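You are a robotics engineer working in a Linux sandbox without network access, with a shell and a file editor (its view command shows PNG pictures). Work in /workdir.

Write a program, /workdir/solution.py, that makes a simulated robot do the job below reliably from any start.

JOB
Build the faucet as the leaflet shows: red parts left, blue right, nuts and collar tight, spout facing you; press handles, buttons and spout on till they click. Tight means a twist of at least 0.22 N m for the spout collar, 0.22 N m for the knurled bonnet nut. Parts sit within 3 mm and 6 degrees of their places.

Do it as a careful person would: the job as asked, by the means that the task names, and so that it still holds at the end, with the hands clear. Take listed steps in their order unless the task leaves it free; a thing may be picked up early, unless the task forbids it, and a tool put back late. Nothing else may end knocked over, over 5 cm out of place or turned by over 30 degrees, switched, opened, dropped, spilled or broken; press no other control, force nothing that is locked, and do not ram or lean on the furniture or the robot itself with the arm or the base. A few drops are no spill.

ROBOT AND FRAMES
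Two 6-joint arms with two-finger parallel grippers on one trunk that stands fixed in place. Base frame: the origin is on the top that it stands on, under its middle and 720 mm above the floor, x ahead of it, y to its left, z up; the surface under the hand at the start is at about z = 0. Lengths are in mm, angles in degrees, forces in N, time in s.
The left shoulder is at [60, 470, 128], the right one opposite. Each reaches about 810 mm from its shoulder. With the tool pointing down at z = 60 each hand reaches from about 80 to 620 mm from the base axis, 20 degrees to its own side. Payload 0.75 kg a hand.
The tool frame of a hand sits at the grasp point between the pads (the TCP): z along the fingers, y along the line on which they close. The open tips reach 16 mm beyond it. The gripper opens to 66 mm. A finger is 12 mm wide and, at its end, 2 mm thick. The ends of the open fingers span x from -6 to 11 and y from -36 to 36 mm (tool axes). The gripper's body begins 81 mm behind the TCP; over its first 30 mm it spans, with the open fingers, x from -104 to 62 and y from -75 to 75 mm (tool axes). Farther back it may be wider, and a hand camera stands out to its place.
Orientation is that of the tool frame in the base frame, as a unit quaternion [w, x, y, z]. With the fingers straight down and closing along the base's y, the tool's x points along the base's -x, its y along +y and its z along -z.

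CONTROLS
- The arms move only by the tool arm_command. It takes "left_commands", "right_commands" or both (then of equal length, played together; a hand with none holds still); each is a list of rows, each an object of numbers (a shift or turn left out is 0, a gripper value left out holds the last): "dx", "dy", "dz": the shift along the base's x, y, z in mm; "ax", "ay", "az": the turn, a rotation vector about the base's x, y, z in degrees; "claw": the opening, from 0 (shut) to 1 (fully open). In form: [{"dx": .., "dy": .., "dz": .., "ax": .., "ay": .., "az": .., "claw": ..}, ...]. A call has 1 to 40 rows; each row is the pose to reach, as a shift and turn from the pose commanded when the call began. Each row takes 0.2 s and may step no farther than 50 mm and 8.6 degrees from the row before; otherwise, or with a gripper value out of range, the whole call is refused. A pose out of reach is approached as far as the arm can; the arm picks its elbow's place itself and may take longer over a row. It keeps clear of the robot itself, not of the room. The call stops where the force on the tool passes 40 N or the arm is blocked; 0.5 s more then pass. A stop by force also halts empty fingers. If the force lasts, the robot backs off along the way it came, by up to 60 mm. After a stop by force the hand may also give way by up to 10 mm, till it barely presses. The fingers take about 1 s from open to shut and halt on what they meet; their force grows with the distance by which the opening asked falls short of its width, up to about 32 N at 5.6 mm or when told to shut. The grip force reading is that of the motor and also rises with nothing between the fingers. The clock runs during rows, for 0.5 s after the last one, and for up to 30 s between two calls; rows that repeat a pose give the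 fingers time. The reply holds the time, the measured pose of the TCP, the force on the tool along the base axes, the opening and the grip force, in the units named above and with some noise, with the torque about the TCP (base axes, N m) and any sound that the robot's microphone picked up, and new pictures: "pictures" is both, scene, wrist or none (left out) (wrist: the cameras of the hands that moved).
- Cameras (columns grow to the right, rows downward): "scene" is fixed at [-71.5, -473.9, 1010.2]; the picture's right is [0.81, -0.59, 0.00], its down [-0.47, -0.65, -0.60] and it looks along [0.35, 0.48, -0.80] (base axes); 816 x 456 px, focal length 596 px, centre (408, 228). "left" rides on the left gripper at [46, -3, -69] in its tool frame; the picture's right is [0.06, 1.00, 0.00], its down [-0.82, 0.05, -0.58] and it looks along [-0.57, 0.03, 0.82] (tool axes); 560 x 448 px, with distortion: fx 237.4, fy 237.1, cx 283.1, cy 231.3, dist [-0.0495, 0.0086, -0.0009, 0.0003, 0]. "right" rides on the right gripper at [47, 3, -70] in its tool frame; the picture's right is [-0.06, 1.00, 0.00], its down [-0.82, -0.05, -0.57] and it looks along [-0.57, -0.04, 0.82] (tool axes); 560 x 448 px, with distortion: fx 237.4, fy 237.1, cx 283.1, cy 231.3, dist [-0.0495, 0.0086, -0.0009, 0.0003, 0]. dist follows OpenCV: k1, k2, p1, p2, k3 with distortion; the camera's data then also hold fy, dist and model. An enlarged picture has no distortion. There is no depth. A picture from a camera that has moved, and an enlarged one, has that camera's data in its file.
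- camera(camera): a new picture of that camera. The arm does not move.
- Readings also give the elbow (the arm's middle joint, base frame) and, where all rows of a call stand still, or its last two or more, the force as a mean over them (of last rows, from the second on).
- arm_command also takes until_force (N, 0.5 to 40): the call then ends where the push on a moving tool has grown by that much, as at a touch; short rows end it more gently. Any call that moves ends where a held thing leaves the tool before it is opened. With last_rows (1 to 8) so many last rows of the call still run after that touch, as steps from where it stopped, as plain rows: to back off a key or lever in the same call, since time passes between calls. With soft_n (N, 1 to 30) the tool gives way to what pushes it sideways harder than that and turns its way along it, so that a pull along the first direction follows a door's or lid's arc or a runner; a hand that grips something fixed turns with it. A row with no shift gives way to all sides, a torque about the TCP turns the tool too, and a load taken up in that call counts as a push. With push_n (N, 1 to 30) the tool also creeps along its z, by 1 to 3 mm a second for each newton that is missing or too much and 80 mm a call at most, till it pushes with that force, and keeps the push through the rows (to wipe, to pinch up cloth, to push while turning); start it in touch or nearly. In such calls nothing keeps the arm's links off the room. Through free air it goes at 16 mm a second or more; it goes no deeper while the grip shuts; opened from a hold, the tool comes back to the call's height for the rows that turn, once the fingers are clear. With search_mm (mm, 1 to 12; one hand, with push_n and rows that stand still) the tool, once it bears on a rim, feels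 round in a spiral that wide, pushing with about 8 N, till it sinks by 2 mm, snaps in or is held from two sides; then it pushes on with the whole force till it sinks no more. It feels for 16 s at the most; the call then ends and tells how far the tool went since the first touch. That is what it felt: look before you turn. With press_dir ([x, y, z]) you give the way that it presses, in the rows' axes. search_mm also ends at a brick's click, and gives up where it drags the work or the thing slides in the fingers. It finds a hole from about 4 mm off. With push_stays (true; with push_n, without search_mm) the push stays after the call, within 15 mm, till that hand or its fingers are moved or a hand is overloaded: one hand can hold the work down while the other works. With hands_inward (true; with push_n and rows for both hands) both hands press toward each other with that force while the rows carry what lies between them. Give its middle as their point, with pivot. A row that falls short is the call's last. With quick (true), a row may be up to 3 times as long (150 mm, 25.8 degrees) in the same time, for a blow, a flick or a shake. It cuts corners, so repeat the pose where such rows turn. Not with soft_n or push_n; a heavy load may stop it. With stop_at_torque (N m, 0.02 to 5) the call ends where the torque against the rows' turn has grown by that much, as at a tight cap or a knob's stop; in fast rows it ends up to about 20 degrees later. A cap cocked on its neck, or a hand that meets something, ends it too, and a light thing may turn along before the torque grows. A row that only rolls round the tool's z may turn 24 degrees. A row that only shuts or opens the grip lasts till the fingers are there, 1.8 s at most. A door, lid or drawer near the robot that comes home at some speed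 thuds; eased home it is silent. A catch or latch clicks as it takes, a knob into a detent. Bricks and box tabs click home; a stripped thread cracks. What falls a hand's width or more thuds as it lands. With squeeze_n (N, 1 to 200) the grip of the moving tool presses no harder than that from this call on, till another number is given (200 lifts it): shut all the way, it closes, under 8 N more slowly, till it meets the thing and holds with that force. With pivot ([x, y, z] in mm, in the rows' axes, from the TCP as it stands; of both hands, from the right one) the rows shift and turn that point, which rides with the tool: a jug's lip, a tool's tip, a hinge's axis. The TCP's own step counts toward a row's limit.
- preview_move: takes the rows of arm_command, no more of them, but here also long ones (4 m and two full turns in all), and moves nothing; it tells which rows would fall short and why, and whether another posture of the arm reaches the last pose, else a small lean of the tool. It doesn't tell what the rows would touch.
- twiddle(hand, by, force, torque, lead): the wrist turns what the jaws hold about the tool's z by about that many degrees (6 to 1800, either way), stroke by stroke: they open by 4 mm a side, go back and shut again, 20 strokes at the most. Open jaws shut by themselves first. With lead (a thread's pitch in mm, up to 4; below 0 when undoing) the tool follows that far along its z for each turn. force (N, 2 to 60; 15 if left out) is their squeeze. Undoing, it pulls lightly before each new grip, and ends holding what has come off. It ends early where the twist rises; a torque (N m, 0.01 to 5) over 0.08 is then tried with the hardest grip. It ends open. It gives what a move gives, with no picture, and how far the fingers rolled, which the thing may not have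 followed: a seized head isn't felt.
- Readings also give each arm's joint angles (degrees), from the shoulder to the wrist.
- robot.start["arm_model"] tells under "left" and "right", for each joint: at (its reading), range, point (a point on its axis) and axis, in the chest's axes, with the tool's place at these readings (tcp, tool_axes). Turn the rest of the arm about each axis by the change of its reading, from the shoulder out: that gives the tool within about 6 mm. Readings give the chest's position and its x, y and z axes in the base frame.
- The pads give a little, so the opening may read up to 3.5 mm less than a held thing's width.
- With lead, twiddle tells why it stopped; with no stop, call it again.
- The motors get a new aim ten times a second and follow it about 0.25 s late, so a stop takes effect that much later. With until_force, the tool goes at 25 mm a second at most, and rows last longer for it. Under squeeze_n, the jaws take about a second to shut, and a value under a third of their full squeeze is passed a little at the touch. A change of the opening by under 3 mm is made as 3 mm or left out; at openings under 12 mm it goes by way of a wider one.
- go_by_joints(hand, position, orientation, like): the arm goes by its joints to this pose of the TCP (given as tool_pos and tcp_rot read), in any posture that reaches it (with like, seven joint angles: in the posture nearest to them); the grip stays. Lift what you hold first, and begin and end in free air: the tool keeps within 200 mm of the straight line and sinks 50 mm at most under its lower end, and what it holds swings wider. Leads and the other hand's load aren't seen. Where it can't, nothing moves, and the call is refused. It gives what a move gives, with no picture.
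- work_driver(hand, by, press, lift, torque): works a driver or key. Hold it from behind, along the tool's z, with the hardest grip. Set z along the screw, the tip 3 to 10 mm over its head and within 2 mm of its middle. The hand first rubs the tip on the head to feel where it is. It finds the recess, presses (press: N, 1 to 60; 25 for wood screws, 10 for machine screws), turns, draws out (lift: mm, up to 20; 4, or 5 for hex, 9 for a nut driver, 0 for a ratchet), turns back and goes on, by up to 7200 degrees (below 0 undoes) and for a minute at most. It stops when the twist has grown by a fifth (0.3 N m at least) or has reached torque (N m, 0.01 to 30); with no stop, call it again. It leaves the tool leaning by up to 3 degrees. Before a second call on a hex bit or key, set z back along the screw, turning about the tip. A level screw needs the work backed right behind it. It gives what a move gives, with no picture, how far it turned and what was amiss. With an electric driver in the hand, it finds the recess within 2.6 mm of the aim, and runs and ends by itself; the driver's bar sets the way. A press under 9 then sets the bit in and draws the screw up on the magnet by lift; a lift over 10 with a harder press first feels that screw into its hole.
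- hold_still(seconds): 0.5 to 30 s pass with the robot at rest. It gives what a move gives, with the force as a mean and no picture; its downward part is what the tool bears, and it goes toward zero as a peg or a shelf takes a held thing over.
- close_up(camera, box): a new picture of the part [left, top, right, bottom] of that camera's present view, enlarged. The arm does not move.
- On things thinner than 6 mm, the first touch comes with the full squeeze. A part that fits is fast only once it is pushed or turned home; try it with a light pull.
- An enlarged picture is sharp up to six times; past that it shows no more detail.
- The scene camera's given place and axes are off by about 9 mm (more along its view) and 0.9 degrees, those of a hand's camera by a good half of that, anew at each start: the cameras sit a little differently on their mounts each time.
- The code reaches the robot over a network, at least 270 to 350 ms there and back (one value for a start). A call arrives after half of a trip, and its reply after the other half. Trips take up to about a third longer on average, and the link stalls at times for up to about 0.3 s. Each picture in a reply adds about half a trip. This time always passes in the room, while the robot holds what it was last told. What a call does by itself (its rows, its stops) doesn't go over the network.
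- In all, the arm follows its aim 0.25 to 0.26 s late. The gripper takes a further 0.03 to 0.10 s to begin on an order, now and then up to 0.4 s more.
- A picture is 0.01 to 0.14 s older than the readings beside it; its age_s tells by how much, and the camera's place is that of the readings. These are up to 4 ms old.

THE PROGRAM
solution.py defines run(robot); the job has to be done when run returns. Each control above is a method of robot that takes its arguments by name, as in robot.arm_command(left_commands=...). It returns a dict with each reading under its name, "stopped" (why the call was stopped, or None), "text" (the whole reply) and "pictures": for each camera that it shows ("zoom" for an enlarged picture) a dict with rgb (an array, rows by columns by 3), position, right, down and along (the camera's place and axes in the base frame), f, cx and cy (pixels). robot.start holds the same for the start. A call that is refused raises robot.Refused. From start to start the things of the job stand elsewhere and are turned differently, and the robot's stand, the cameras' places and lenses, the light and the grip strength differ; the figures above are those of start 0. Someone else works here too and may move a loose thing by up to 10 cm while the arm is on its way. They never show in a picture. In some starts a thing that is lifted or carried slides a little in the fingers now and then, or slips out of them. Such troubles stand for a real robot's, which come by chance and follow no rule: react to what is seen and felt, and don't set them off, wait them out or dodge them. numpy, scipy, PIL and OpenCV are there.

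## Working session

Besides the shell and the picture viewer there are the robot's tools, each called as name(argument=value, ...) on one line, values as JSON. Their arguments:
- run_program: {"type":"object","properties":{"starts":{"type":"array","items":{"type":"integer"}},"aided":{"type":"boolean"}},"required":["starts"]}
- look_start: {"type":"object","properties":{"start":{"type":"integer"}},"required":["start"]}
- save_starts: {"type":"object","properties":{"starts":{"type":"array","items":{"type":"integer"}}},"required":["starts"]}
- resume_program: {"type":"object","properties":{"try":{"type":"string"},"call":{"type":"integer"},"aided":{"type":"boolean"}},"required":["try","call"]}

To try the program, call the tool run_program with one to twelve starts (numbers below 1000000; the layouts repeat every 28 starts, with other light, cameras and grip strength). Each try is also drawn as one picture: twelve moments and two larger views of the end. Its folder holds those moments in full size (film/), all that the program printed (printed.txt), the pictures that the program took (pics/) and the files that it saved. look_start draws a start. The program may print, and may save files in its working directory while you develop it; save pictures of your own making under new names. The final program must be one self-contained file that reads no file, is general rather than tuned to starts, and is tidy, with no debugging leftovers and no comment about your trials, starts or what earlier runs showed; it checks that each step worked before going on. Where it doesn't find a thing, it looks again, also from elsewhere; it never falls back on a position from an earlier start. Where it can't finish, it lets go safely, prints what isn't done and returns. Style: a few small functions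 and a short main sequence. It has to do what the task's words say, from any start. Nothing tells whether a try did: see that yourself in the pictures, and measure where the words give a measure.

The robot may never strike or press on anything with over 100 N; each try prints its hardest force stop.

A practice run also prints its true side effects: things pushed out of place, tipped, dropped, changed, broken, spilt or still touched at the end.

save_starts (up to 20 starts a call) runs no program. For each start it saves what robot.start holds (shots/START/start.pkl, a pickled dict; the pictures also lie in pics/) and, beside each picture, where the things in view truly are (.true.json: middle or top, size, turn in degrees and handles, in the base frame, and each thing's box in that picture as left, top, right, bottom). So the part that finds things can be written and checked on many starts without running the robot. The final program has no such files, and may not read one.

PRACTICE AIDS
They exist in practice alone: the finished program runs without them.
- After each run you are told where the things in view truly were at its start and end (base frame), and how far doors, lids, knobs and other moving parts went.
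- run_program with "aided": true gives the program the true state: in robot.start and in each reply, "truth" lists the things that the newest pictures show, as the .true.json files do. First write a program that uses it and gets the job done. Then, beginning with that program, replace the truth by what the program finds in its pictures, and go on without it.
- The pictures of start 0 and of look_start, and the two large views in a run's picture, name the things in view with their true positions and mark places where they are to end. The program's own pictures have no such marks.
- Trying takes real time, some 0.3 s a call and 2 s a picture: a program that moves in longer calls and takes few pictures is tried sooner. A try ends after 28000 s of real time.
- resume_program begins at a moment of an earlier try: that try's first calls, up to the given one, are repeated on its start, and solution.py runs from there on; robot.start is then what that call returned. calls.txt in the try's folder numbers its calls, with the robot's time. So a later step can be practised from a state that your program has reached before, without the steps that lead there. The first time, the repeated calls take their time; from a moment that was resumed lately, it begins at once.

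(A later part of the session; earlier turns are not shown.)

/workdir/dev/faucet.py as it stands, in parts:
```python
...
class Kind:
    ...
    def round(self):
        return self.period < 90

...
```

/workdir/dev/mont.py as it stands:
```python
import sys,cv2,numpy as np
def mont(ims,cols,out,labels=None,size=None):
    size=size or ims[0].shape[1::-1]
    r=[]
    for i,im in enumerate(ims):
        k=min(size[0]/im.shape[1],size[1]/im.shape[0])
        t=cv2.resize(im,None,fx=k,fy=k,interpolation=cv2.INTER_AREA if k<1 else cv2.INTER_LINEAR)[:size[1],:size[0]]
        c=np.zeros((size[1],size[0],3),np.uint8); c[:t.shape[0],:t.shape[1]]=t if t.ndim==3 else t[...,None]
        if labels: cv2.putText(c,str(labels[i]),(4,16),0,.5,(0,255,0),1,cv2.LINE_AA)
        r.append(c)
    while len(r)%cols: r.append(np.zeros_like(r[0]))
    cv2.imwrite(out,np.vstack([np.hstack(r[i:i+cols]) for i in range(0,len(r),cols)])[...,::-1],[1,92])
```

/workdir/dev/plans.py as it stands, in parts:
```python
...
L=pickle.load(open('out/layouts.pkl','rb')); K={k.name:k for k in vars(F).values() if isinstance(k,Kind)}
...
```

View /workdir/out/s.jpg

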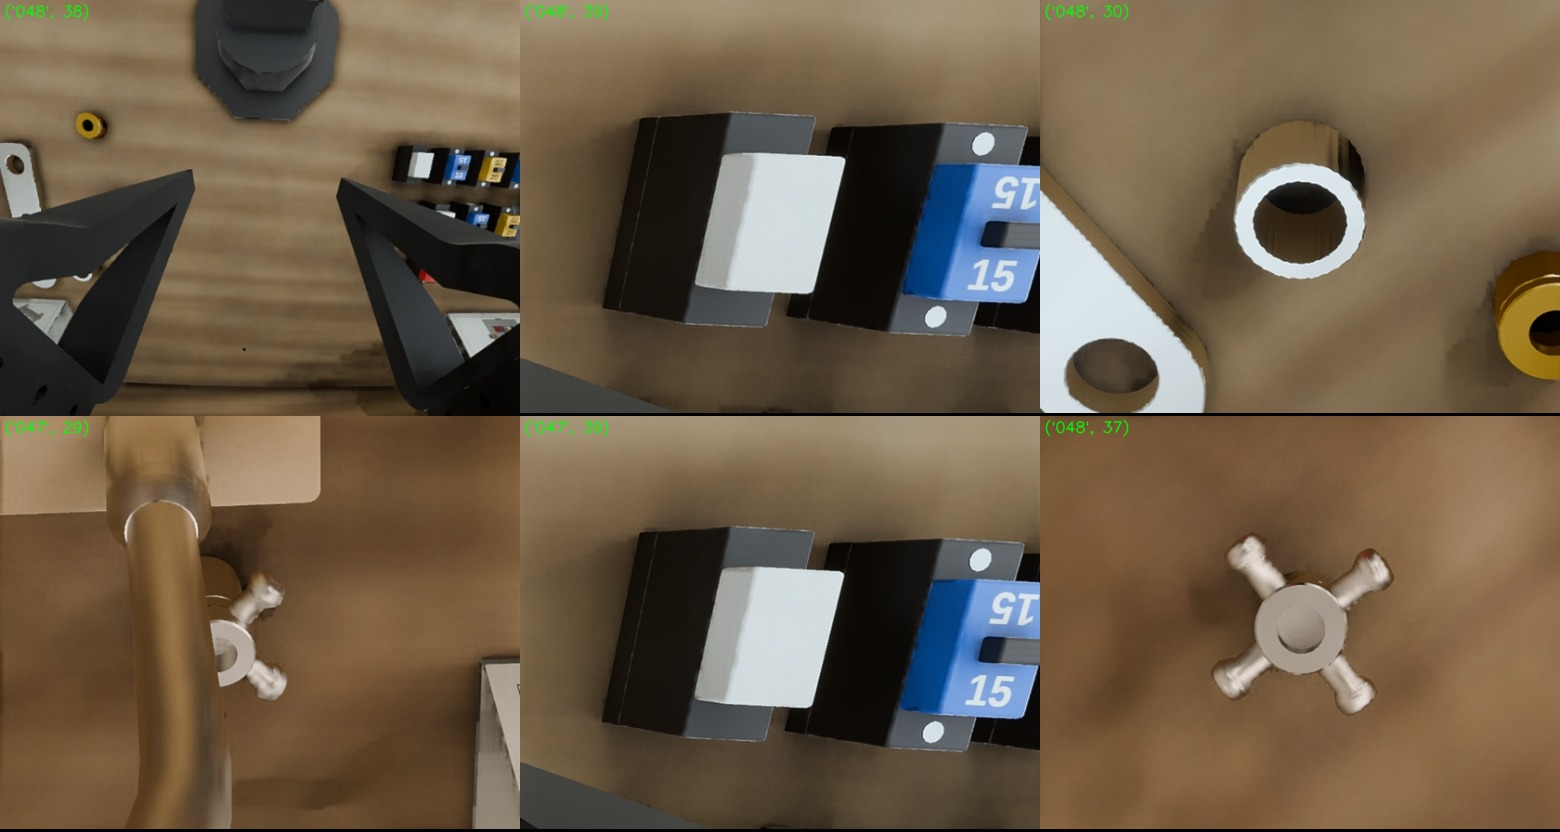

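```bash
cd /workdir; cat > /tmp/t.py <<'E'
from off import *
import plans
ys=[];xs=[]
for s in range(28):
    c,T=plans.L[s]; y=[p[1,3]-c[1] for n,p in T if n!='leaflet']; x=[p[0,3]-c[0] for n,p in T if n!='leaflet']; ys+=[min(y),max(y)]; xs+=[min(x),max(x)]
print(sorted(np.round(ys))[:4],sorted(np.round(ys))[-4:],sorted(np.round(xs))[:3],sorted(np.round(xs))[-3:])
E
dev/py /tmp/t.py; (dev/py dev/plans.py all $(seq 0 13) > /tmp/pa0.txt &  dev/py dev/plans.py all $(seq 14 27) > /tmp/pb0.txt; wait); cat /tmp/pa0.txt /tmp/pb0.txt
```

```text
[np.float64(-514.0), np.float64(-510.0), np.float64(-510.0), np.float64(-509.0)] [np.float64(515.0), np.float64(528.0), np.float64(531.0), np.float64(548.0)] [np.float64(-268.0), np.float64(-253.0), np.float64(-251.0)] [np.float64(260.0), np.float64(273.0), np.float64(274.0)]
0 x285 y60 pla:L8 col:L1 car:R9>L0 car:R2[j54] nut:L2 nut:L6/12[j53] dom:L10/24 dom:L6/12[j50] han:L1 han:R1 but:R8>L1 but:R1 spo:R6/40 10s
1 x285 y-140 pla:L19/12>(120,-120,75,t0)R7 col:R10/12[j38] car:R0 car:R0 nut:L6/12[j52] nut:L9>R2 dom:L6/12[j50] dom:R3[j54] han:R1 han:R0 but:R1 but:R2[b125] spo:R2 16s
2 x235 y10 pla:L8 col:L1 car:L2[j51] car:R0 nut:L2 nut:L11>R4[j51] dom:L2 dom:R7/12 han:R8>L1 han:R0 but:R8>L1 but:R0 spo:R7>(378,-228,39,t0)R4/30 14s
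3 x285 y-240 pla:R19w>(220,0,30,t0)R8 col:L7>R1 car:R0 car:R1 nut:L9>R2 nut:L9>R2 dom:R2 dom:R2 han:R0 han:R0 but:R1 but:R1 spo:R1 19s
4 x285 y-240 pla:R14 col:L11/12>R1 car:R0 car:R1 nut:L9>R2 nut:L9>R2 dom:L9>R2 dom:R2 han:R0 han:R0 but:R1 but:R0 spo:R2 21s
5 x235 y110 pla:L8 col:L1 car:R7>L0 car:R3[j53] nut:L2 nut:L5[b123] dom:L2 dom:L2 han:L5/12[j49] han:R6/12 but:R9>L2[j50] but:L2 spo:R9>(346,-180,32,t0)R7/40 10s
6 x285 y60 pla:L8 col:L3 car:R7>L0 car:R0 nut:L5/12 nut:L6/12[j53] dom:L2 dom:L7/12[j50] han:R10/12>L0 han:R1 but:R8>L1 but:R1 spo:R9>(403,-216,32,t0)R6/40 10s
7 x285 y60 pla:L8 col:L1 car:R7>L0 car:R0 nut:L2 nut:L6/12[j53] dom:L2 dom:L6/12[j50] han:R9[j47]>L0 han:R1 but:R21/12>L1 but:R5/12[b128] spo:R10>(405,-211,30,t0)R6/40 12s
8 x285 y-40 pla:L11/12 col:L4/12 car:R8/12[j44] car:R3 nut:L2 nut:L9>R2 dom:L2 dom:L9>R2 han:L10/24[j55] han:R0 but:R13/24[b124] but:R0 spo:R6>(358,-309,32,t0)R4/30 21s
9 x285 y60 pla:L19w>(120,120,105,t0)L7 col:L1 car:R7>L0 car:R1 nut:L2 nut:L9/12[j53][b129] dom:L2 dom:L6/12[j50] han:R7>L0 han:R2 but:R8>L1 but:R5/12 spo:R9>(399,-219,35,t0)R6/40 19s
10 x285 y-40 pla:L11/12 col:L4/12 car:R8/12[j42] car:R3/12 nut:L12/24[b125] nut:L9>R2 dom:L2 dom:R3 han:R7>L1 han:R0 but:R12/24 but:R4/12 spo:R6>(406,-308,31,t0)R4/30 24s
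11 x235 y-190 pla:R15/12[j43] col:L8>R1 car:R0 car:R0 nut:L9>R2 nut:R8/12[j49] dom:L9>R3 dom:R6/12 han:R0 han:R0 but:R1 but:R4/12 spo:R1 19s
12 x285 y-140 pla:L16>(140,-60,90,t0)R7 col:L7>R1 car:R6/55w>(160,-220,-30,t0)R0 car:R0 nut:L7/12[j52] nut:L9>R2 dom:L6/12[j50] dom:L9>R2 han:R1 han:R0 but:R8/135>(180,131,90,t90)L7/45>(120,260,-75,t0)L6/12[j47] but:R0 spo:R2 41s
13 x285 y-240 pla:R12[j43] col:L7>R1 car:R0 car:R0 nut:L9>R2 nut:L9>R2 dom:L9>R2 dom:R2 han:R1 but:R0 but:R1 spo:R1 18s
14 x285 y-40 pla:L20>(460,200,165,t0)L11/12 col:L4/12 car:R8/12[j44] car:R0 nut:L3[b129] nut:L9>R2 dom:L2 dom:L9>R2 han:R7>L1 han:R0 but:L4/12 but:R5/12 spo:R6>(449,-326,40,t0)R4/30 26s
15 x285 y-40 pla:L13/12 col:L4/12 car:R8/12[j44] car:R0 nut:L2 nut:L9>R2 dom:L2 dom:L9>R2 han:R7>L1 han:R4/12 but:R8>L1 but:R1 spo:R6>(396,-317,26,t0)R4/30 22s
16 x285 y-90 pla:L19/24 col:R10/24 car:R18/24[b117] car:R0 nut:L3[j54] nut:L9>R2 dom:L3[j52] dom:R2 han:R4/12 han:R1 but:R4/12 but:R0 spo:R6>(354,-363,30,t0)R4/30 20s
17 x285 y-190 pla:L18>(240,60,0,t0)R10[j47] col:L7>R1 car:R6/12[b124] car:R0 nut:L9>R2 nut:L9>R2 dom:L9>R2 dom:R2 han:R4/12 han:R0 but:R1 but:R2 spo:R2 26s
18 x285 y-240 pla:R12/12 col:L10/12>R1 car:R0 car:R0 nut:L9>R2 nut:L9>R2 dom:L9>R2 dom:R3 han:R0 but:R1 but:R12/24[b123] spo:R1 22s
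19 x285 y-40 pla:L14/12 col:L4/12 car:R8/12[j44] car:R0 nut:L2 nut:L9>R2 dom:L2 dom:L9>R2 han:L6/12[j43] han:R1 but:R8>L1 but:R1 spo:R6>(391,-330,29,t0)R4/30 21s
20 x235 y110 pla:L18w>(260,360,15,t0)L8 col:L1 car:R11/12>L0 car:R2[j53] nut:L2 nut:L7/12[b128] dom:L1 dom:L2 han:R12/12>L0 han:R2[j49] but:R27/114>(233,-313,-45,t90)R6/45>(280,-440,15,t0)R11/12>L1 but:R5[j49] spo:R12>(366,-138,33,t0)R7/40 70s
21 x285 y-40 pla:L12/12 col:L4/12 car:L0 car:R1 nut:L3[b129] nut:L20/24[b124]>R2 dom:L2 dom:R4[j51] han:R8>L1 han:R0 but:R9/24 but:R6/12 spo:R6>(405,-311,30,t0)R4/30 18s
22 x285 y-140 pla:R13/12[j53] col:L7>R1 car:R5/12[b128] car:R0 nut:L7/12[j52] nut:L9>R2 dom:L6/12[j50] dom:L9>R2 han:R1 han:R0 but:R1 but:R12/24 spo:R2 20s
23 x285 y60 pla:L8 col:L1 car:L9/24 car:R2 nut:L6/12[b125] nut:L6/12[j53] dom:L2 dom:L6/12[j50] han:R8[j54]>L0 han:R1 but:L4/12 but:R7/12 spo:R9>(358,-210,31,t0)R6/40 6s
24 x285 y-90 pla:L19/24 col:L8>R1 car:R3/12 car:R4/12[b126] nut:L3[j54] nut:L9>R2 dom:L3[j52] dom:R3[j53] han:R4/12 han:R2[b126] but:R6/12 but:R0 spo:R6>(433,-350,29,t0)R4/30 14s
25 x285 y-190 pla:L20w>(160,0,-135,t0)R9 col:L11/12>R1 car:R0 car:R1 nut:L9>R2 nut:L9>R2 dom:R7/12[j48] dom:R2 han:R0 han:R0 but:R1 but:R0 spo:R2 15s
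26 x285 y-40 pla:L11/12 col:L5/12 car:R8/12[j44] car:R0 nut:L2 nut:L9>R2 dom:L2 dom:L9>R2 han:L5/12[j47] han:R0 but:R10>L1 but:R1 spo:R6>(408,-359,26,t0)R4/30 16s
27 x285 y-240 pla:L23>(240,80,-30,t0)R16/12[j41] col:L11/12>R1 car:R1 car:R0 nut:L9>R2 nut:L9>R2 dom:R2 dom:R2 han:R0 han:R0 but:R5/12 spo:R1 24s
```

```bash
cd /workdir; ls dev dev/src; wc -l dev/src/*; cat dev/src/a_geo.py dev/src/b_view.py dev/src/c_parts.py
```

```text
dev:
__pycache__
ba0.py
ba1.py
body_drop.py
body_drop2.py
body_full.py
build.py
cal0.py
cal1.py
dims.py
dims2.py
ed.py
ev.py
faucet.py
fing.py
fing2.py
fing3.py
fits.py
h2.py
harness.py
idev.py
idpic.py
idset.py
idshow.py
inhand.py
inhand2.py
kin0.py
kin1.py
kin2.py
layouts.py
lg
lib0.py
lowstat.py
mk
mont.py
off.py
p20.py
pics.py
plans.py
play.py
prof.py
py
run_find.py
run_head.py
run_mech.py
sheet.py
showplan.py
slack.py
slack2.py
slips.py
src
src_v1
src_v2
src_v3
src_v4
src_v5
src_v6
src_v7
src_v8
src_v9
stiff.py
stub.py
t1.py
t2.py
t3.py
tab.py
tune.py

dev/src:
a_geo.py
b_view.py
c_parts.py
d_arm.py
e_world.py
f_calib.py
g_find.py
h_plan.py
i_handle.py
j_build.py
  112 dev/src/a_geo.py
  217 dev/src/b_view.py
  180 dev/src/c_parts.py
  230 dev/src/d_arm.py
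  113 dev/src/e_world.py
   71 dev/src/f_calib.py
  206 dev/src/g_find.py
  159 dev/src/h_plan.py
  210 dev/src/i_handle.py
  233 dev/src/j_build.py
 1731 total
"""Builds the two-handle faucet of the leaflet with both arms. Lengths are in mm, angles in degrees.

Each arm calibrates itself on pictures of the base slab. The hand cameras then find the parts, and
every part is measured before it is gripped, again in the fingers, and once more where it was put.
"""
import contextlib
import functools
import itertools
from dataclasses import dataclass

import cv2
import numpy as np
from scipy.ndimage import gaussian_filter1d
from scipy.optimize import least_squares
from scipy.spatial import cKDTree
from scipy.spatial.transform import Rotation


class Trouble(Exception):
    """A step did not work."""


class Lost(Trouble):
    """A thing is not where it was thought to be."""

    def __init__(self, thing, what):
        super().__init__(f'the {thing.kind.name} {what}')
        self.thing = thing


MISHAPS = Trouble, ValueError, IndexError, cv2.error       # the last three when a picture gives nothing to work on


# ---------------------------------------------------------------- poses (4 x 4)

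inv, norm = np.linalg.inv, np.linalg.norm


def pose(place=(0, 0, 0), turn=(0, 0, 0)):
    result = np.eye(4)
    result[:3, :3] = cv2.Rodrigues(np.radians(np.array(turn, float)))[0]
    result[:3, 3] = place
    return result


def about(axis, angle):
    return pose(turn=np.eye(3)['xyz'.index(axis)] * angle)


def raised(frame, height):
    return pose((0, 0, height)) @ frame


def swivelled(frame, angle):
    """A pose turned about the upright through its origin."""
    return moved(frame, np.array([0, 0, 0, 0, 0, angle]))


def carry(frame, points):
    return np.asarray(points, float) @ frame[:3, :3].T + frame[:3, 3]


def difference(goal, start):
    """The shift and the rotation vector, in base axes, that lead from one pose to another."""
    turn = Rotation.from_matrix(goal[:3, :3] @ start[:3, :3].T).as_rotvec(degrees=True)
    return np.r_[goal[:3, 3] - start[:3, 3], turn]


def moved(frame, step):
    result = pose(turn=step[3:]) @ frame
    result[:3, 3] = frame[:3, 3] + step[:3]
    return result


def strides(goal, start, shift, turn):
    """How many steps of at most a shift and a turn lie between two poses."""
    step = difference(goal, start)
    return int(max(norm(step[:3]) / shift, norm(step[3:]) / turn)) + 1


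def heading(vector):
    return np.degrees(np.arctan2(vector[1], vector[0]))


def tilt(frame):
    return np.degrees(np.arccos(np.clip(frame[2, 2], -1, 1)))


def wrap(angle, period=360):
    return (angle + period / 2) % period - period / 2


def grid(*axes):
    return np.stack(np.meshgrid(*axes, indexing='ij'), -1).reshape(-1, len(axes))


def box(low, high, step=8):
    """Points on the faces of a box."""
    points = grid(*(np.linspace(a, b, int((b - a) / step) + 2) for a, b in zip(low, high)))
    return points[((points == low) | (points == high)).any(1)]


def circle(radius, height, count=24):
    angle = np.arange(count) * 2 * np.pi / count
    return np.c_[radius * np.cos(angle), radius * np.sin(angle), np.full(count, height)]


def tube(radius, foot, top):
    """Points on a closed cylinder."""
    levels = [(radius, z) for z in np.linspace(foot, top, int((top - foot) / 8) + 2)]
    levels += [(r, top) for r in np.arange(2, radius, 8)]
    return np.vstack([circle(r, z, int(r * 0.8) + 4) for r, z in levels])


# ---------------------------------------------------------------- pictures and edge models

# A tint weighs red, green and blue so that a clear edge makes a step of about one, higher inside.
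# Polished parts mirror what is round them, so any change of colour counts as their edge.
ANY = np.zeros(3)
LIGHT = np.array([1, 1, 1]) / 120
YELLOW = np.array([1, 1, 0]) / 80
COOL = np.array([-1, 0, 1]) / 20
CHROME = np.array([0, 0, 1]) / 35
RED = np.array([1, -0.8, -0.2]) / 35
BLUE = np.array([-1, 0, 1]) / 45
UP = np.array([0, 0, 1.0])


def edges(points, tangents, tint, facing=UP):
    """Rows of point, tangent (inside on its left), tint and the side from which it can be seen."""
    return np.hstack([np.broadcast_to(a, np.shape(points)) for a in (points, tangents, tint, facing)])


def line(start, end, tint, count, facing=UP):
    start, end = np.array(start, float), np.array(end, float)
    points = start + np.outer(np.arange(count) + 0.5, end - start) / count
    return edges(points, (end - start) / norm(end - start), tint, facing)


def ring(radius, height, tint, x=0, y=0, count=36):
    points = circle(radius, height, count)
    return edges(points + (x, y, 0), np.cross(UP, points) / radius, tint)


def frame_of(x, y, half_x, half_y, tint, step, height=0):
    """The four sides of a level rectangle."""
    corners = np.array([(1, -1), (1, 1), (-1, 1), (-1, -1), (1, -1)]) * (half_x, half_y) + (x, y)
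    return np.vstack([line((*a, height), (*b, height), tint, int(norm(b - a) / step))
                      for a, b in zip(corners, corners[1:])])


def unit(vectors):
    return vectors / (norm(vectors, axis=-1, keepdims=True) + 1e-9)


class Lathe:
    """The edge model of a turned part, from the corners (radius, height) of its section, counterclockwise."""

    def __init__(self, *corners, grooves=(), upto=np.inf):
        self.corners, self.grooves, self.upto = np.array(corners, float), grooves, upto
        self.solid = np.zeros((320, 120), np.uint8)
        cv2.fillPoly(self.solid, [np.round(self.corners * 4).astype(np.int32) + (0, 2)], 1)
        self.solid = cv2.erode(self.solid, np.ones((3, 3)))

    def __call__(self, eye):
        sides = np.roll(self.corners, -1, 0) - self.corners
        normals = unit(sides[:, ::-1] * (1, -1))
        rows = [ring(radius, height, ANY) for radius, height in self.grooves]
        for (radius, height), side, before, after in zip(self.corners, sides, np.roll(normals, 1, 0), normals):
            rim = ring(radius + 1e-3, height, ANY, count=int(14 + 2 * radius))
            sight = np.c_[unit(rim[:, :2]) @ eye[:2] - radius, eye[2] - rim[:, 2]]
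            first, second = sight @ before > 0, sight @ after > 0
            rows.append(rim[(radius > 0) & ((first != second) | first & (before @ after < 0.8))])
            reach = radius - after[1] * (eye[2] - height) / max(after[0], 1e-6)
            for sign in (1, -1) if after[0] > 0 and abs(reach) < 0.9 * norm(eye[:2]) and norm(side) > 2 else ():
                turn = about('z', heading(eye) + sign * np.degrees(np.arccos(reach / norm(eye[:2]))))
                ends = carry(turn, [(radius, 0, height), (radius + side[0], 0, height + side[1])])
                rows.append(line(*ends, ANY, int(norm(side) / 2.5) + 1))
        rows = np.vstack(rows) * (np.arange(12) < 9)
        return rows[~self.hides(rows[:, :3], eye) & (rows[:, 2] < self.upto)]

    def hides(self, points, eye):
        probes = points[:, None] + unit(eye - points)[:, None] * np.arange(1, 70, 1.5)[:, None]
        cells = np.stack([norm(probes[..., :2], axis=2), probes[..., 2]], -1) * 4 + (0, 2)
        return sample(self.solid, cells).any(1)


def pipe(axis, radius, eye):
    """The outline of a bent tube from points along its middle."""
    tangents = unit(np.gradient(axis, axis=0))
    across = unit(np.cross(tangents, eye - axis))
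    return np.vstack([edges(axis + side * across, tangents, ANY, 0) for side in (radius, -radius)])


def placed(model, frame):
    """An edge model moved to a pose."""
    def rows_from(eye):
        rows = model(carry(inv(frame), eye))
        turn = frame[:3, :3].T
        return np.hstack([carry(frame, rows[:, :3]), rows[:, 3:6] @ turn, rows[:, 6:9], rows[:, 9:] @ turn])
    return rows_from


class View:
    """A picture without distortion, with the pose of its camera and what the fingers leave free."""

    def __init__(self, picture, eye):
        self.eye = eye
        self.focus = np.array([picture['f'], picture.get('fy', picture['f'])])
        self.centre = np.array([picture['cx'], picture['cy']]) - 0.5
        rgb = np.ascontiguousarray(picture['rgb'])
        if 'dist' in picture:
            matrix = np.r_[np.c_[np.diag(self.focus), self.centre], [[0, 0, 1]]]
            rgb = cv2.undistort(rgb, matrix, np.array(picture['dist'], float))
        self.rgb = rgb.astype(np.float32)
        self.free = np.ones(rgb.shape[:2], np.uint8)
        self.grain = min(np.sqrt(picture['f'] / 237), 2)

    def project(self, points):
        local = (points - self.eye[:3, 3]) @ self.eye[:3, :3]
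        return local[..., :2] / np.maximum(local[..., 2:], 3) * self.focus + self.centre

    def cast(self, pixels, height):
        rays = np.c_[(pixels - self.centre) / self.focus, np.ones(len(pixels))] @ self.eye[:3, :3].T
        return self.eye[:3, 3] + rays * (height - self.eye[2, 3]) / np.minimum(rays[:, 2:], -0.05)

    def cover(self, points):
        cv2.fillPoly(self.free, [self.project(points).astype(np.int32)], 0)

    def shadow(self, clouds):
        """The pixels that some things take up."""
        mask, points = np.zeros_like(self.free), np.vstack(clouds)
        for pixel, depth in zip(self.project(points).astype(int).tolist(), carry(inv(self.eye), points)[:, 2]):
            if depth > 40:
                cv2.circle(mask, pixel, int(8 * self.focus[0] / depth) + 1, 1, -1)
        return mask > 0

    def trace(self, model, frame):
        """The edges of a model that face the camera, their pixels and their outward normals."""
        rows = model(carry(inv(frame), self.eye[:3, 3]))
        facing = ((carry(inv(frame), self.eye[:3, 3]) - rows[:, :3]) * rows[:, 9:]).sum(1) >= 0
        rows = rows[facing] if facing.any() else rows
        pixels = self.project(carry(frame, rows[:, :3]))
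        along = self.project(carry(frame, rows[:, :3] + 0.1 * rows[:, 3:6])) - pixels
        normals = along[:, ::-1] * (-1, 1) / (norm(along, axis=1, keepdims=True) + 1e-9)
        return rows, pixels, normals


def sample(image, pixels):
    pixels = np.clip(pixels, -9, 9999).astype(np.float32)
    return cv2.remap(image, pixels[..., 0], pixels[..., 1], cv2.INTER_LINEAR)


def contrast(steps, tints):
    """How well some steps of colour suit the tints of their edges."""
    return (steps * tints).sum(-1) + ~tints.any(-1) * norm(steps, axis=-1) / 45


def seek(view, model, frame, spread, rounds=5, count=1500):
    """The pose near frame, within a spread along and about its own axes, with the best contrast."""
    random = np.random.default_rng(0)
    mean, cover = np.zeros(6), np.diag(np.square(spread) + 1e-6)
    for _ in range(rounds):
        rows, pixels, normals = view.trace(model, frame @ pose(mean[:3], mean[3:]))
        steps = random.multivariate_normal(mean, cover, count)
        turns = Rotation.from_rotvec(steps[:, 3:], degrees=True).as_matrix()
        spots = view.project(carry(frame, rows[:, :3] @ turns.transpose(0, 2, 1) + steps[:, None, :3]))
        gap = np.clip(np.median(spots.std(0)) / 5, 1.5, 5 * view.grain)
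        rgb = cv2.GaussianBlur(view.rgb, (0, 0), gap / 2)
        inner, outer = spots - gap * normals, spots + gap * normals
        values = contrast(sample(rgb, inner) - sample(rgb, outer), rows[:, 6:9])
        seen = sample(view.free, inner) * sample(view.free, outer)
        order = np.argsort(-(np.clip(values, -1, 1) * seen).sum(1))
        best = steps[order[:count // 100]]
        mean, cover = best[:3].mean(0), 0.5 * np.cov(best.T) + 0.12 * cover
    return frame @ pose(best[0, :3], best[0, 3:])


def find_edges(view, rows, pixels, normals, reach):
    """How far along its normal each edge lies in the picture, whether it is clear, and in view."""
    offsets = np.arange(-reach - 3, reach + 3.1, 0.5)
    spots = pixels[:, None] + normals[:, None] * offsets[:, None] * view.grain
    values = sum(sample(view.rgb, spots + normals[:, None, ::-1] * (-aside, aside) * view.grain) for aside in (-1, 0, 1))
    slope = contrast(-gaussian_filter1d(values / 3, 2, axis=1, order=1), rows[:, None, 6:9])
    free = sample(view.free, spots).astype(np.float32)
    free = cv2.erode(free, np.ones((1, 9), np.uint8))
    peak = 6 + np.argmax((slope * free * (1 - 0.5 * (offsets / reach) ** 2))[:, 6:-6], 1)
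    left, top, right = (slope[np.arange(len(peak)), peak + i] for i in (-1, 0, 1))
    fraction = np.clip((left - right) / np.minimum(left - 2 * top + right, -1e-9) / 2, -1, 1)
    seen = free[:, len(offsets) // 2] > 0
    return offsets[peak] + fraction / 2, seen & (top > 0.04) & (top >= np.maximum(left, right)), seen


class Fit:
    """A model's pose fitted to the edges in a view, starting within a spread of a guess."""

    def __init__(self, view, model, guess, spread, reaches=(10, 6, 4, 3, 2)):
        prior, step = np.diag(1 / np.square(spread)), np.zeros(6)
        self.pose, self.share, self.count, self.weight = guess, 0, 0, prior
        for reach in reaches:
            rows, pixels, normals = view.trace(model, self.pose)
            offsets, clear, seen = find_edges(view, rows, pixels, normals, reach)
            if clear.sum() < 8:
                self.share = self.count = 0
                return
            nudged = [self.pose @ pose(d[:3], d[3:]) for d in np.eye(6) * 0.01]
            slopes = np.array([((view.project(carry(f, rows[:, :3])) - pixels) * normals).sum(1)
                               for f in nudged]).T * 100 / view.grain
            change = np.zeros(6)
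            for scale in np.array([1, 0.5, 0.3, 0.25, 0.25]) * reach:
                trust = clear / (1 + ((offsets - slopes @ change) / scale) ** 2) / 1.5
                self.weight = slopes.T * trust @ slopes
                change = np.linalg.solve(self.weight + prior, slopes.T * trust @ offsets - prior @ step)
            step += change
            self.pose = self.pose @ pose(change[:3], change[3:])
        self.count = (clear & (abs(offsets - slopes @ change) < 1)).sum()
        self.share = self.count / max(seen.sum(), len(rows) / 3)

    @property
    def score(self):
        return self.count * self.share


def locate(view, model, guess, spread, rounds=5):
    """The best of some fits within a spread of a guess."""
    found = seek(view, model, guess, spread, rounds)
    starts = (guess, (3, 2, 2)), (found, (4, 3, 2)), (found, (10, 6, 4, 3, 2))
    return max((Fit(view, model, start, np.add(spread, 0.01), reaches) for start, reaches in starts),
               key=lambda fit: fit.score)


# ---------------------------------------------------------------- the things

SLAB_HEIGHT, SIDE = 50, 100
SLAB_EDGES = np.vstack([
    frame_of(-46, SIDE, 8.35, 20.35, RED, 3), frame_of(-46, -SIDE, 8.35, 20.35, BLUE, 3),
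    ring(10.8, 27, -YELLOW, y=SIDE), ring(8.85, 40, -YELLOW), ring(10.8, 27, -YELLOW, y=-SIDE)])
SHANKS = np.vstack([tube(15, 0, 40)] + [tube(15, 0, 27) + (0, y, 0) for y in (-SIDE, SIDE)])
TRIMMINGS = np.vstack([SHANKS] + [box((-55, y - 21, -1), (-37, y + 21, 0)) for y in (-SIDE, SIDE)])
SLAB_RIM = frame_of(0, 0, 59.5, 169.2, COOL, 9)
SLAB_RIM[:, 9:] = np.cross(UP, SLAB_RIM[:, 3:6])
SLAB_CLOUD = np.vstack([box((-60, -170, -30), (60, 170, 0), 5), SHANKS]
                       + [box((-80, y - 20, -SLAB_HEIGHT), (80, y + 20, -29), 5) for y in (-140, 140)])


def slab_edges(eye):
    return np.vstack([SLAB_EDGES, SLAB_RIM])


def plate_edges(eye):
    """The plate's x axis points to its square end."""
    round_end = ring(27.4, 12, CHROME, x=-107, count=72)[20:53]
    corners = ring(11.4, 12, CHROME, x=123, y=16, count=40)[1:10], ring(11.4, 12, CHROME, x=123, y=-16, count=40)[31:]
    sides = [line((-105 * s, -27.4 * s, 12), (105 * s, -27.4 * s, 12), CHROME, 24) for s in (1, -1)]
    holes = [ring(15.7, 12, -CHROME, x=x, count=24) for x in (-SIDE, 0, SIDE)]
    return np.vstack([round_end, *corners, *sides, *holes, line((134.4, -15, 12), (134.4, 15, 12), CHROME, 6)])


COLLAR_EDGES = Lathe((14.7, 0), (20.5, 0), (20.5, 28), (14.7, 28))
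NUT_EDGES = Lathe((14.5, 0), (18.6, 0), (18.4, 19), (8.9, 19), (8.9, 14.6), (14.5, 14.6))
DOME_EDGES = Lathe((20.2, 0), (24.8, 0), (24.3, 20), (23.5, 24.5), (21.3, 28.5), (17.7, 31), (12, 32), (9.2, 32),
                   (9.2, 27.5), (15, 25), (20.2, 18))
CARTRIDGE_EDGES = Lathe((0, 0), (9.2, 0), (10.2, 1), (10.2, 25.8), (8.45, 25.8), (8.45, 39.4), (5.85, 39.4),
                        (5.85, 64.5), (4.75, 66), (0, 66), grooves=((10.2, 5), (10.2, 19)))
BUTTON_EDGES = Lathe((0, 0), (6, 0), (6, 7.4), (10.55, 7.4), (10.55, 15.8), (7, 17.5), (0, 18.5))
HUB_EDGES = Lathe((6.8, 0), (12.8, 0), (12.7, 33.4), (12.1, 34), (6.6, 34), (6.6, 26.6), (0, 26.6), (0, 21), (6.8, 21))
SPOKE_EDGES = Lathe((0, 10), (4.2, 10), (4.2, 21), (5.9, 23.5), (5.9, 26.5), (4.6, 28.8), (0, 29.1))
SPOKES = [about('z', angle) @ pose((0, 0, 26), (0, 90, 0)) for angle in (0, 90, 180, 270)]


def handle_edges(eye):
    hub, spokes = HUB_EDGES(eye), np.vstack([placed(SPOKE_EDGES, spoke)(eye) for spoke in SPOKES])[::2]
    for spoke in SPOKES:
        hub = hub[~SPOKE_EDGES.hides(carry(inv(spoke), hub[:, :3]), carry(inv(spoke), eye))]
    return np.vstack([hub, spokes[~HUB_EDGES.hides(spokes[:, :3], eye)]])


def spout_axis(step):
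    """The middle line of the spout, from the top of its sleeve to its outlet, which lies toward x."""
    arc, riser = np.arange(0, np.pi + 0.15, step / 55), np.arange(78, 154, step)
    x, z = np.r_[0 * riser, 55 - 55 * np.cos(arc)], np.r_[riser, 154.5 + 55 * np.sin(arc)]
    return np.c_[x, 0 * x, z]


SLEEVE_EDGES = Lathe((0, 29.5), (13.8, 29.5), (13.8, 69.5), (9, 79), (0, 79), upto=74)
OUTLET_EDGES = placed(Lathe((0, 0), (10.5, 0), (10.5, 16.5), (8.9, 16.5), (8.9, 30), (0, 30), upto=17), pose((110, 0, 126)))


def spout_edges(eye):
    rows, middle = np.vstack([SLEEVE_EDGES(eye), OUTLET_EDGES(eye), pipe(spout_axis(4), 8.9, eye)]), spout_axis(4) - eye
    sights = rows[:, :3] - eye
    along = unit(sights) @ middle.T
    behind = (norm(middle, axis=1) ** 2 - along ** 2 < 8 ** 2) & (along < norm(sights, axis=1, keepdims=True) - 10)
    return rows[~behind.any(1)]


def block_edges(eye):
    holes = [ring(radius, 22, -LIGHT, x, y, 12) for x, radius in ((-86, 10.5), (-23, 6)) for y in (-27.5, 27.5)]
    return np.vstack([frame_of(-55.5, 0, 54, 49.5, LIGHT, 8, 22), frame_of(82, 0, 26, 49.5, LIGHT, 8, 39), *holes])


def leaflet_edges(eye):
    corners = (134, 210, 265), (0, 210, 0), (0, -210, 0), (134, -210, 265)
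    return np.vstack([line(a, b, COOL, 30, (-1, 0, 0.5)) for a, b in zip(corners, corners[1:])])


@dataclass(eq=False)
class Kind:
    name: str
    colour: str
    mark: float             # height at which that shows
    cloud: np.ndarray
    edges: object
    grip: tuple = ()        # height for the middle of the pads, and the opening that is read there
    waists: tuple = ()      # the same for turning it over, each with the leans of the hand that it allows
    rests: tuple = (0,)     # leans of its axis at which it can rest
    offset: float = 3.5     # of its axis along the tool's x
    spins: tuple = (0,)     # turns of the hand about its axis that suit it
    period: int = 15        # the least turn about its axis that makes no difference
    roll: float = 0         # its turn about its axis when it lies
    sunk: float = 0         # how deep it stands in its holder

    @property
    def height(self):
        return self.cloud[:, 2].max()

    @property
    def round(self):
        return self.period < 90

    def rest(self, frame):
        return min(self.rests, key=lambda lean: abs(lean - tilt(frame)))

    def leans(self, frame):
        """Whether it must be leaning on something, or lies too unevenly to tell."""
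        return abs(tilt(frame) - self.rest(frame)) > 6 or self is SPOUT and self.rest(frame) > 0

    def middle(self, frame):
        """The point about which it turns on a level top."""
        return carry(frame, (0, 0, self.height / 2 * (self.rest(frame) > 0)))

    def resting(self, place, bearing=0, lean=0):
        """Its pose on a level top, with its middle over a place."""
        frame = about('z', bearing) @ about('y', lean) @ about('z', self.roll * (lean != 0))
        return pose(place - np.r_[self.middle(frame)[:2], carry(frame, self.cloud)[:, 2].min()]) @ frame


ASKEW = 35, 45, 55, 66, 78, 90, 102, 114, 125, 135, 157, 180


def cartridge(colour):
    return Kind(f'{colour} cartridge', colour, 14, np.vstack([tube(10, 0, 39), tube(6, 39, 66)]), CARTRIDGE_EDGES,
                (52, 10.5), [(19, 19.4, ASKEW), (50, 10.5, ASKEW)], (0, 90))


def button(colour):
    return Kind(f'{colour} button', colour, 14, np.vstack([tube(6, 0, 7), tube(10.5, 7, 18.5)]), BUTTON_EDGES,
                (18.8, 19.3), [(11, 19.3, ASKEW)], (0, 90, 180))


PLATE = Kind('deck plate', 'grey', 12, box((-135, -28, 0), (135, 28, 12)), plate_edges, (11, 55.2), spins=(0, 180), period=360)
COLLAR = Kind('collar', 'grey', 26, tube(21, 0, 28), COLLAR_EDGES, (16, 40.3), [(14, 40.3, ASKEW)], (0, 90), 0)
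NUT = Kind('nut', 'brass', 14, tube(19, 0, 19), NUT_EDGES, (13, 36.3), [(9.5, 36.3, ASKEW)], (0, 90, 180), 0)
DOME = Kind('dome', 'grey', 27, tube(24.5, 0, 32), DOME_EDGES, (12, 48.1), [(13, 48.1, ASKEW)], (0, 90, 180))
HANDLE_CLOUD = np.vstack([tube(12.5, 0, 34)] + [carry(spoke, tube(5.7, 16, 28)) for spoke in SPOKES])
HANDLE = Kind('handle', 'grey', 28, HANDLE_CLOUD, handle_edges, (30, 27.3),
              [(26, 30, (12, 24, 34)), (8, 24.6, ASKEW[6:])], (0, 61.5, 180), 4, (45,), 90, 45)
RED_CARTRIDGE, BLUE_CARTRIDGE = cartridge('red'), cartridge('blue')
RED_BUTTON, BLUE_BUTTON = button('red'), button('blue')
SPOUT_CLOUD = np.vstack([tube(8, 0, 29), tube(14, 29, 72), tube(10.5, 126, 143) + (110, 0, 0)]
                        + [spout_axis(7) + 9 * side for side in np.r_[np.eye(3), -np.eye(3)]])
SPOUT = Kind('spout', '', 0, SPOUT_CLOUD, spout_edges, (150, 17), rests=(0, 90), period=360, roll=90, sunk=29)
BLOCK_CLOUD = np.vstack([box((-110, -50, 0), (-2, 50, 22)), box((-2, -50, 0), (56, 50, 12)), box((56, -50, 0), (108, 50, 39))])
BLOCK = Kind('block', 'pale', 25, BLOCK_CLOUD, block_edges, period=360)
LEAFLET_CLOUD = np.array([(x + (134 - x) * z / 265, y, z) for x, y, z in grid((0, 193), range(-210, 211, 10), range(0, 271, 9))])
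LEAFLET = Kind('leaflet', '', 0, LEAFLET_CLOUD, leaflet_edges)
SOCKET = pose((83, 0, 10), (0, 0, -90)) @ about('y', 2)
KIT = (BLOCK, PLATE, RED_CARTRIDGE, BLUE_CARTRIDGE, RED_BUTTON, BLUE_BUTTON, NUT, NUT, COLLAR, DOME, DOME, HANDLE, HANDLE)


@dataclass(eq=False)
class Thing:
    kind: Kind
    pose: np.ndarray
    share: float = 1        # of its edges that were seen when it was found
    fitted: bool = False
    clicked: bool = False
    turned: float = 0       # how far it has been screwed on

    def cloud(self):
        return carry(self.pose, self.kind.cloud)

    def in_hole(self):
        return self.kind.sunk and not self.kind.rest(self.pose)


def fit_thing(view, kind, frame, spread, origin=np.eye(4)):
    """Fits a thing's pose. The spread is along and about the axes of origin, which is given in the thing's frame."""
    fit = locate(view, placed(kind.edges, inv(origin)), frame @ origin, spread)
    fit.pose = fit.pose @ inv(origin)
    return fit


def fit_resting(view, kind, frame, shift, rise=0.5):
    """Fits a thing that may have slid and turned on a level top."""
    lying = 0 < kind.rest(frame) < 180
    turn = shift * (3.5 if lying or kind is HANDLE else 0 if kind.round else 0.05 if kind is SPOUT else 0.4)
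    spread = (shift, shift, shift / 2, shift, shift, shift) if kind.leans(frame) else (shift, shift, rise, 0.3, 0.3, turn)
    return fit_thing(view, kind, frame, spread, inv(frame) @ pose(kind.middle(frame)))
```

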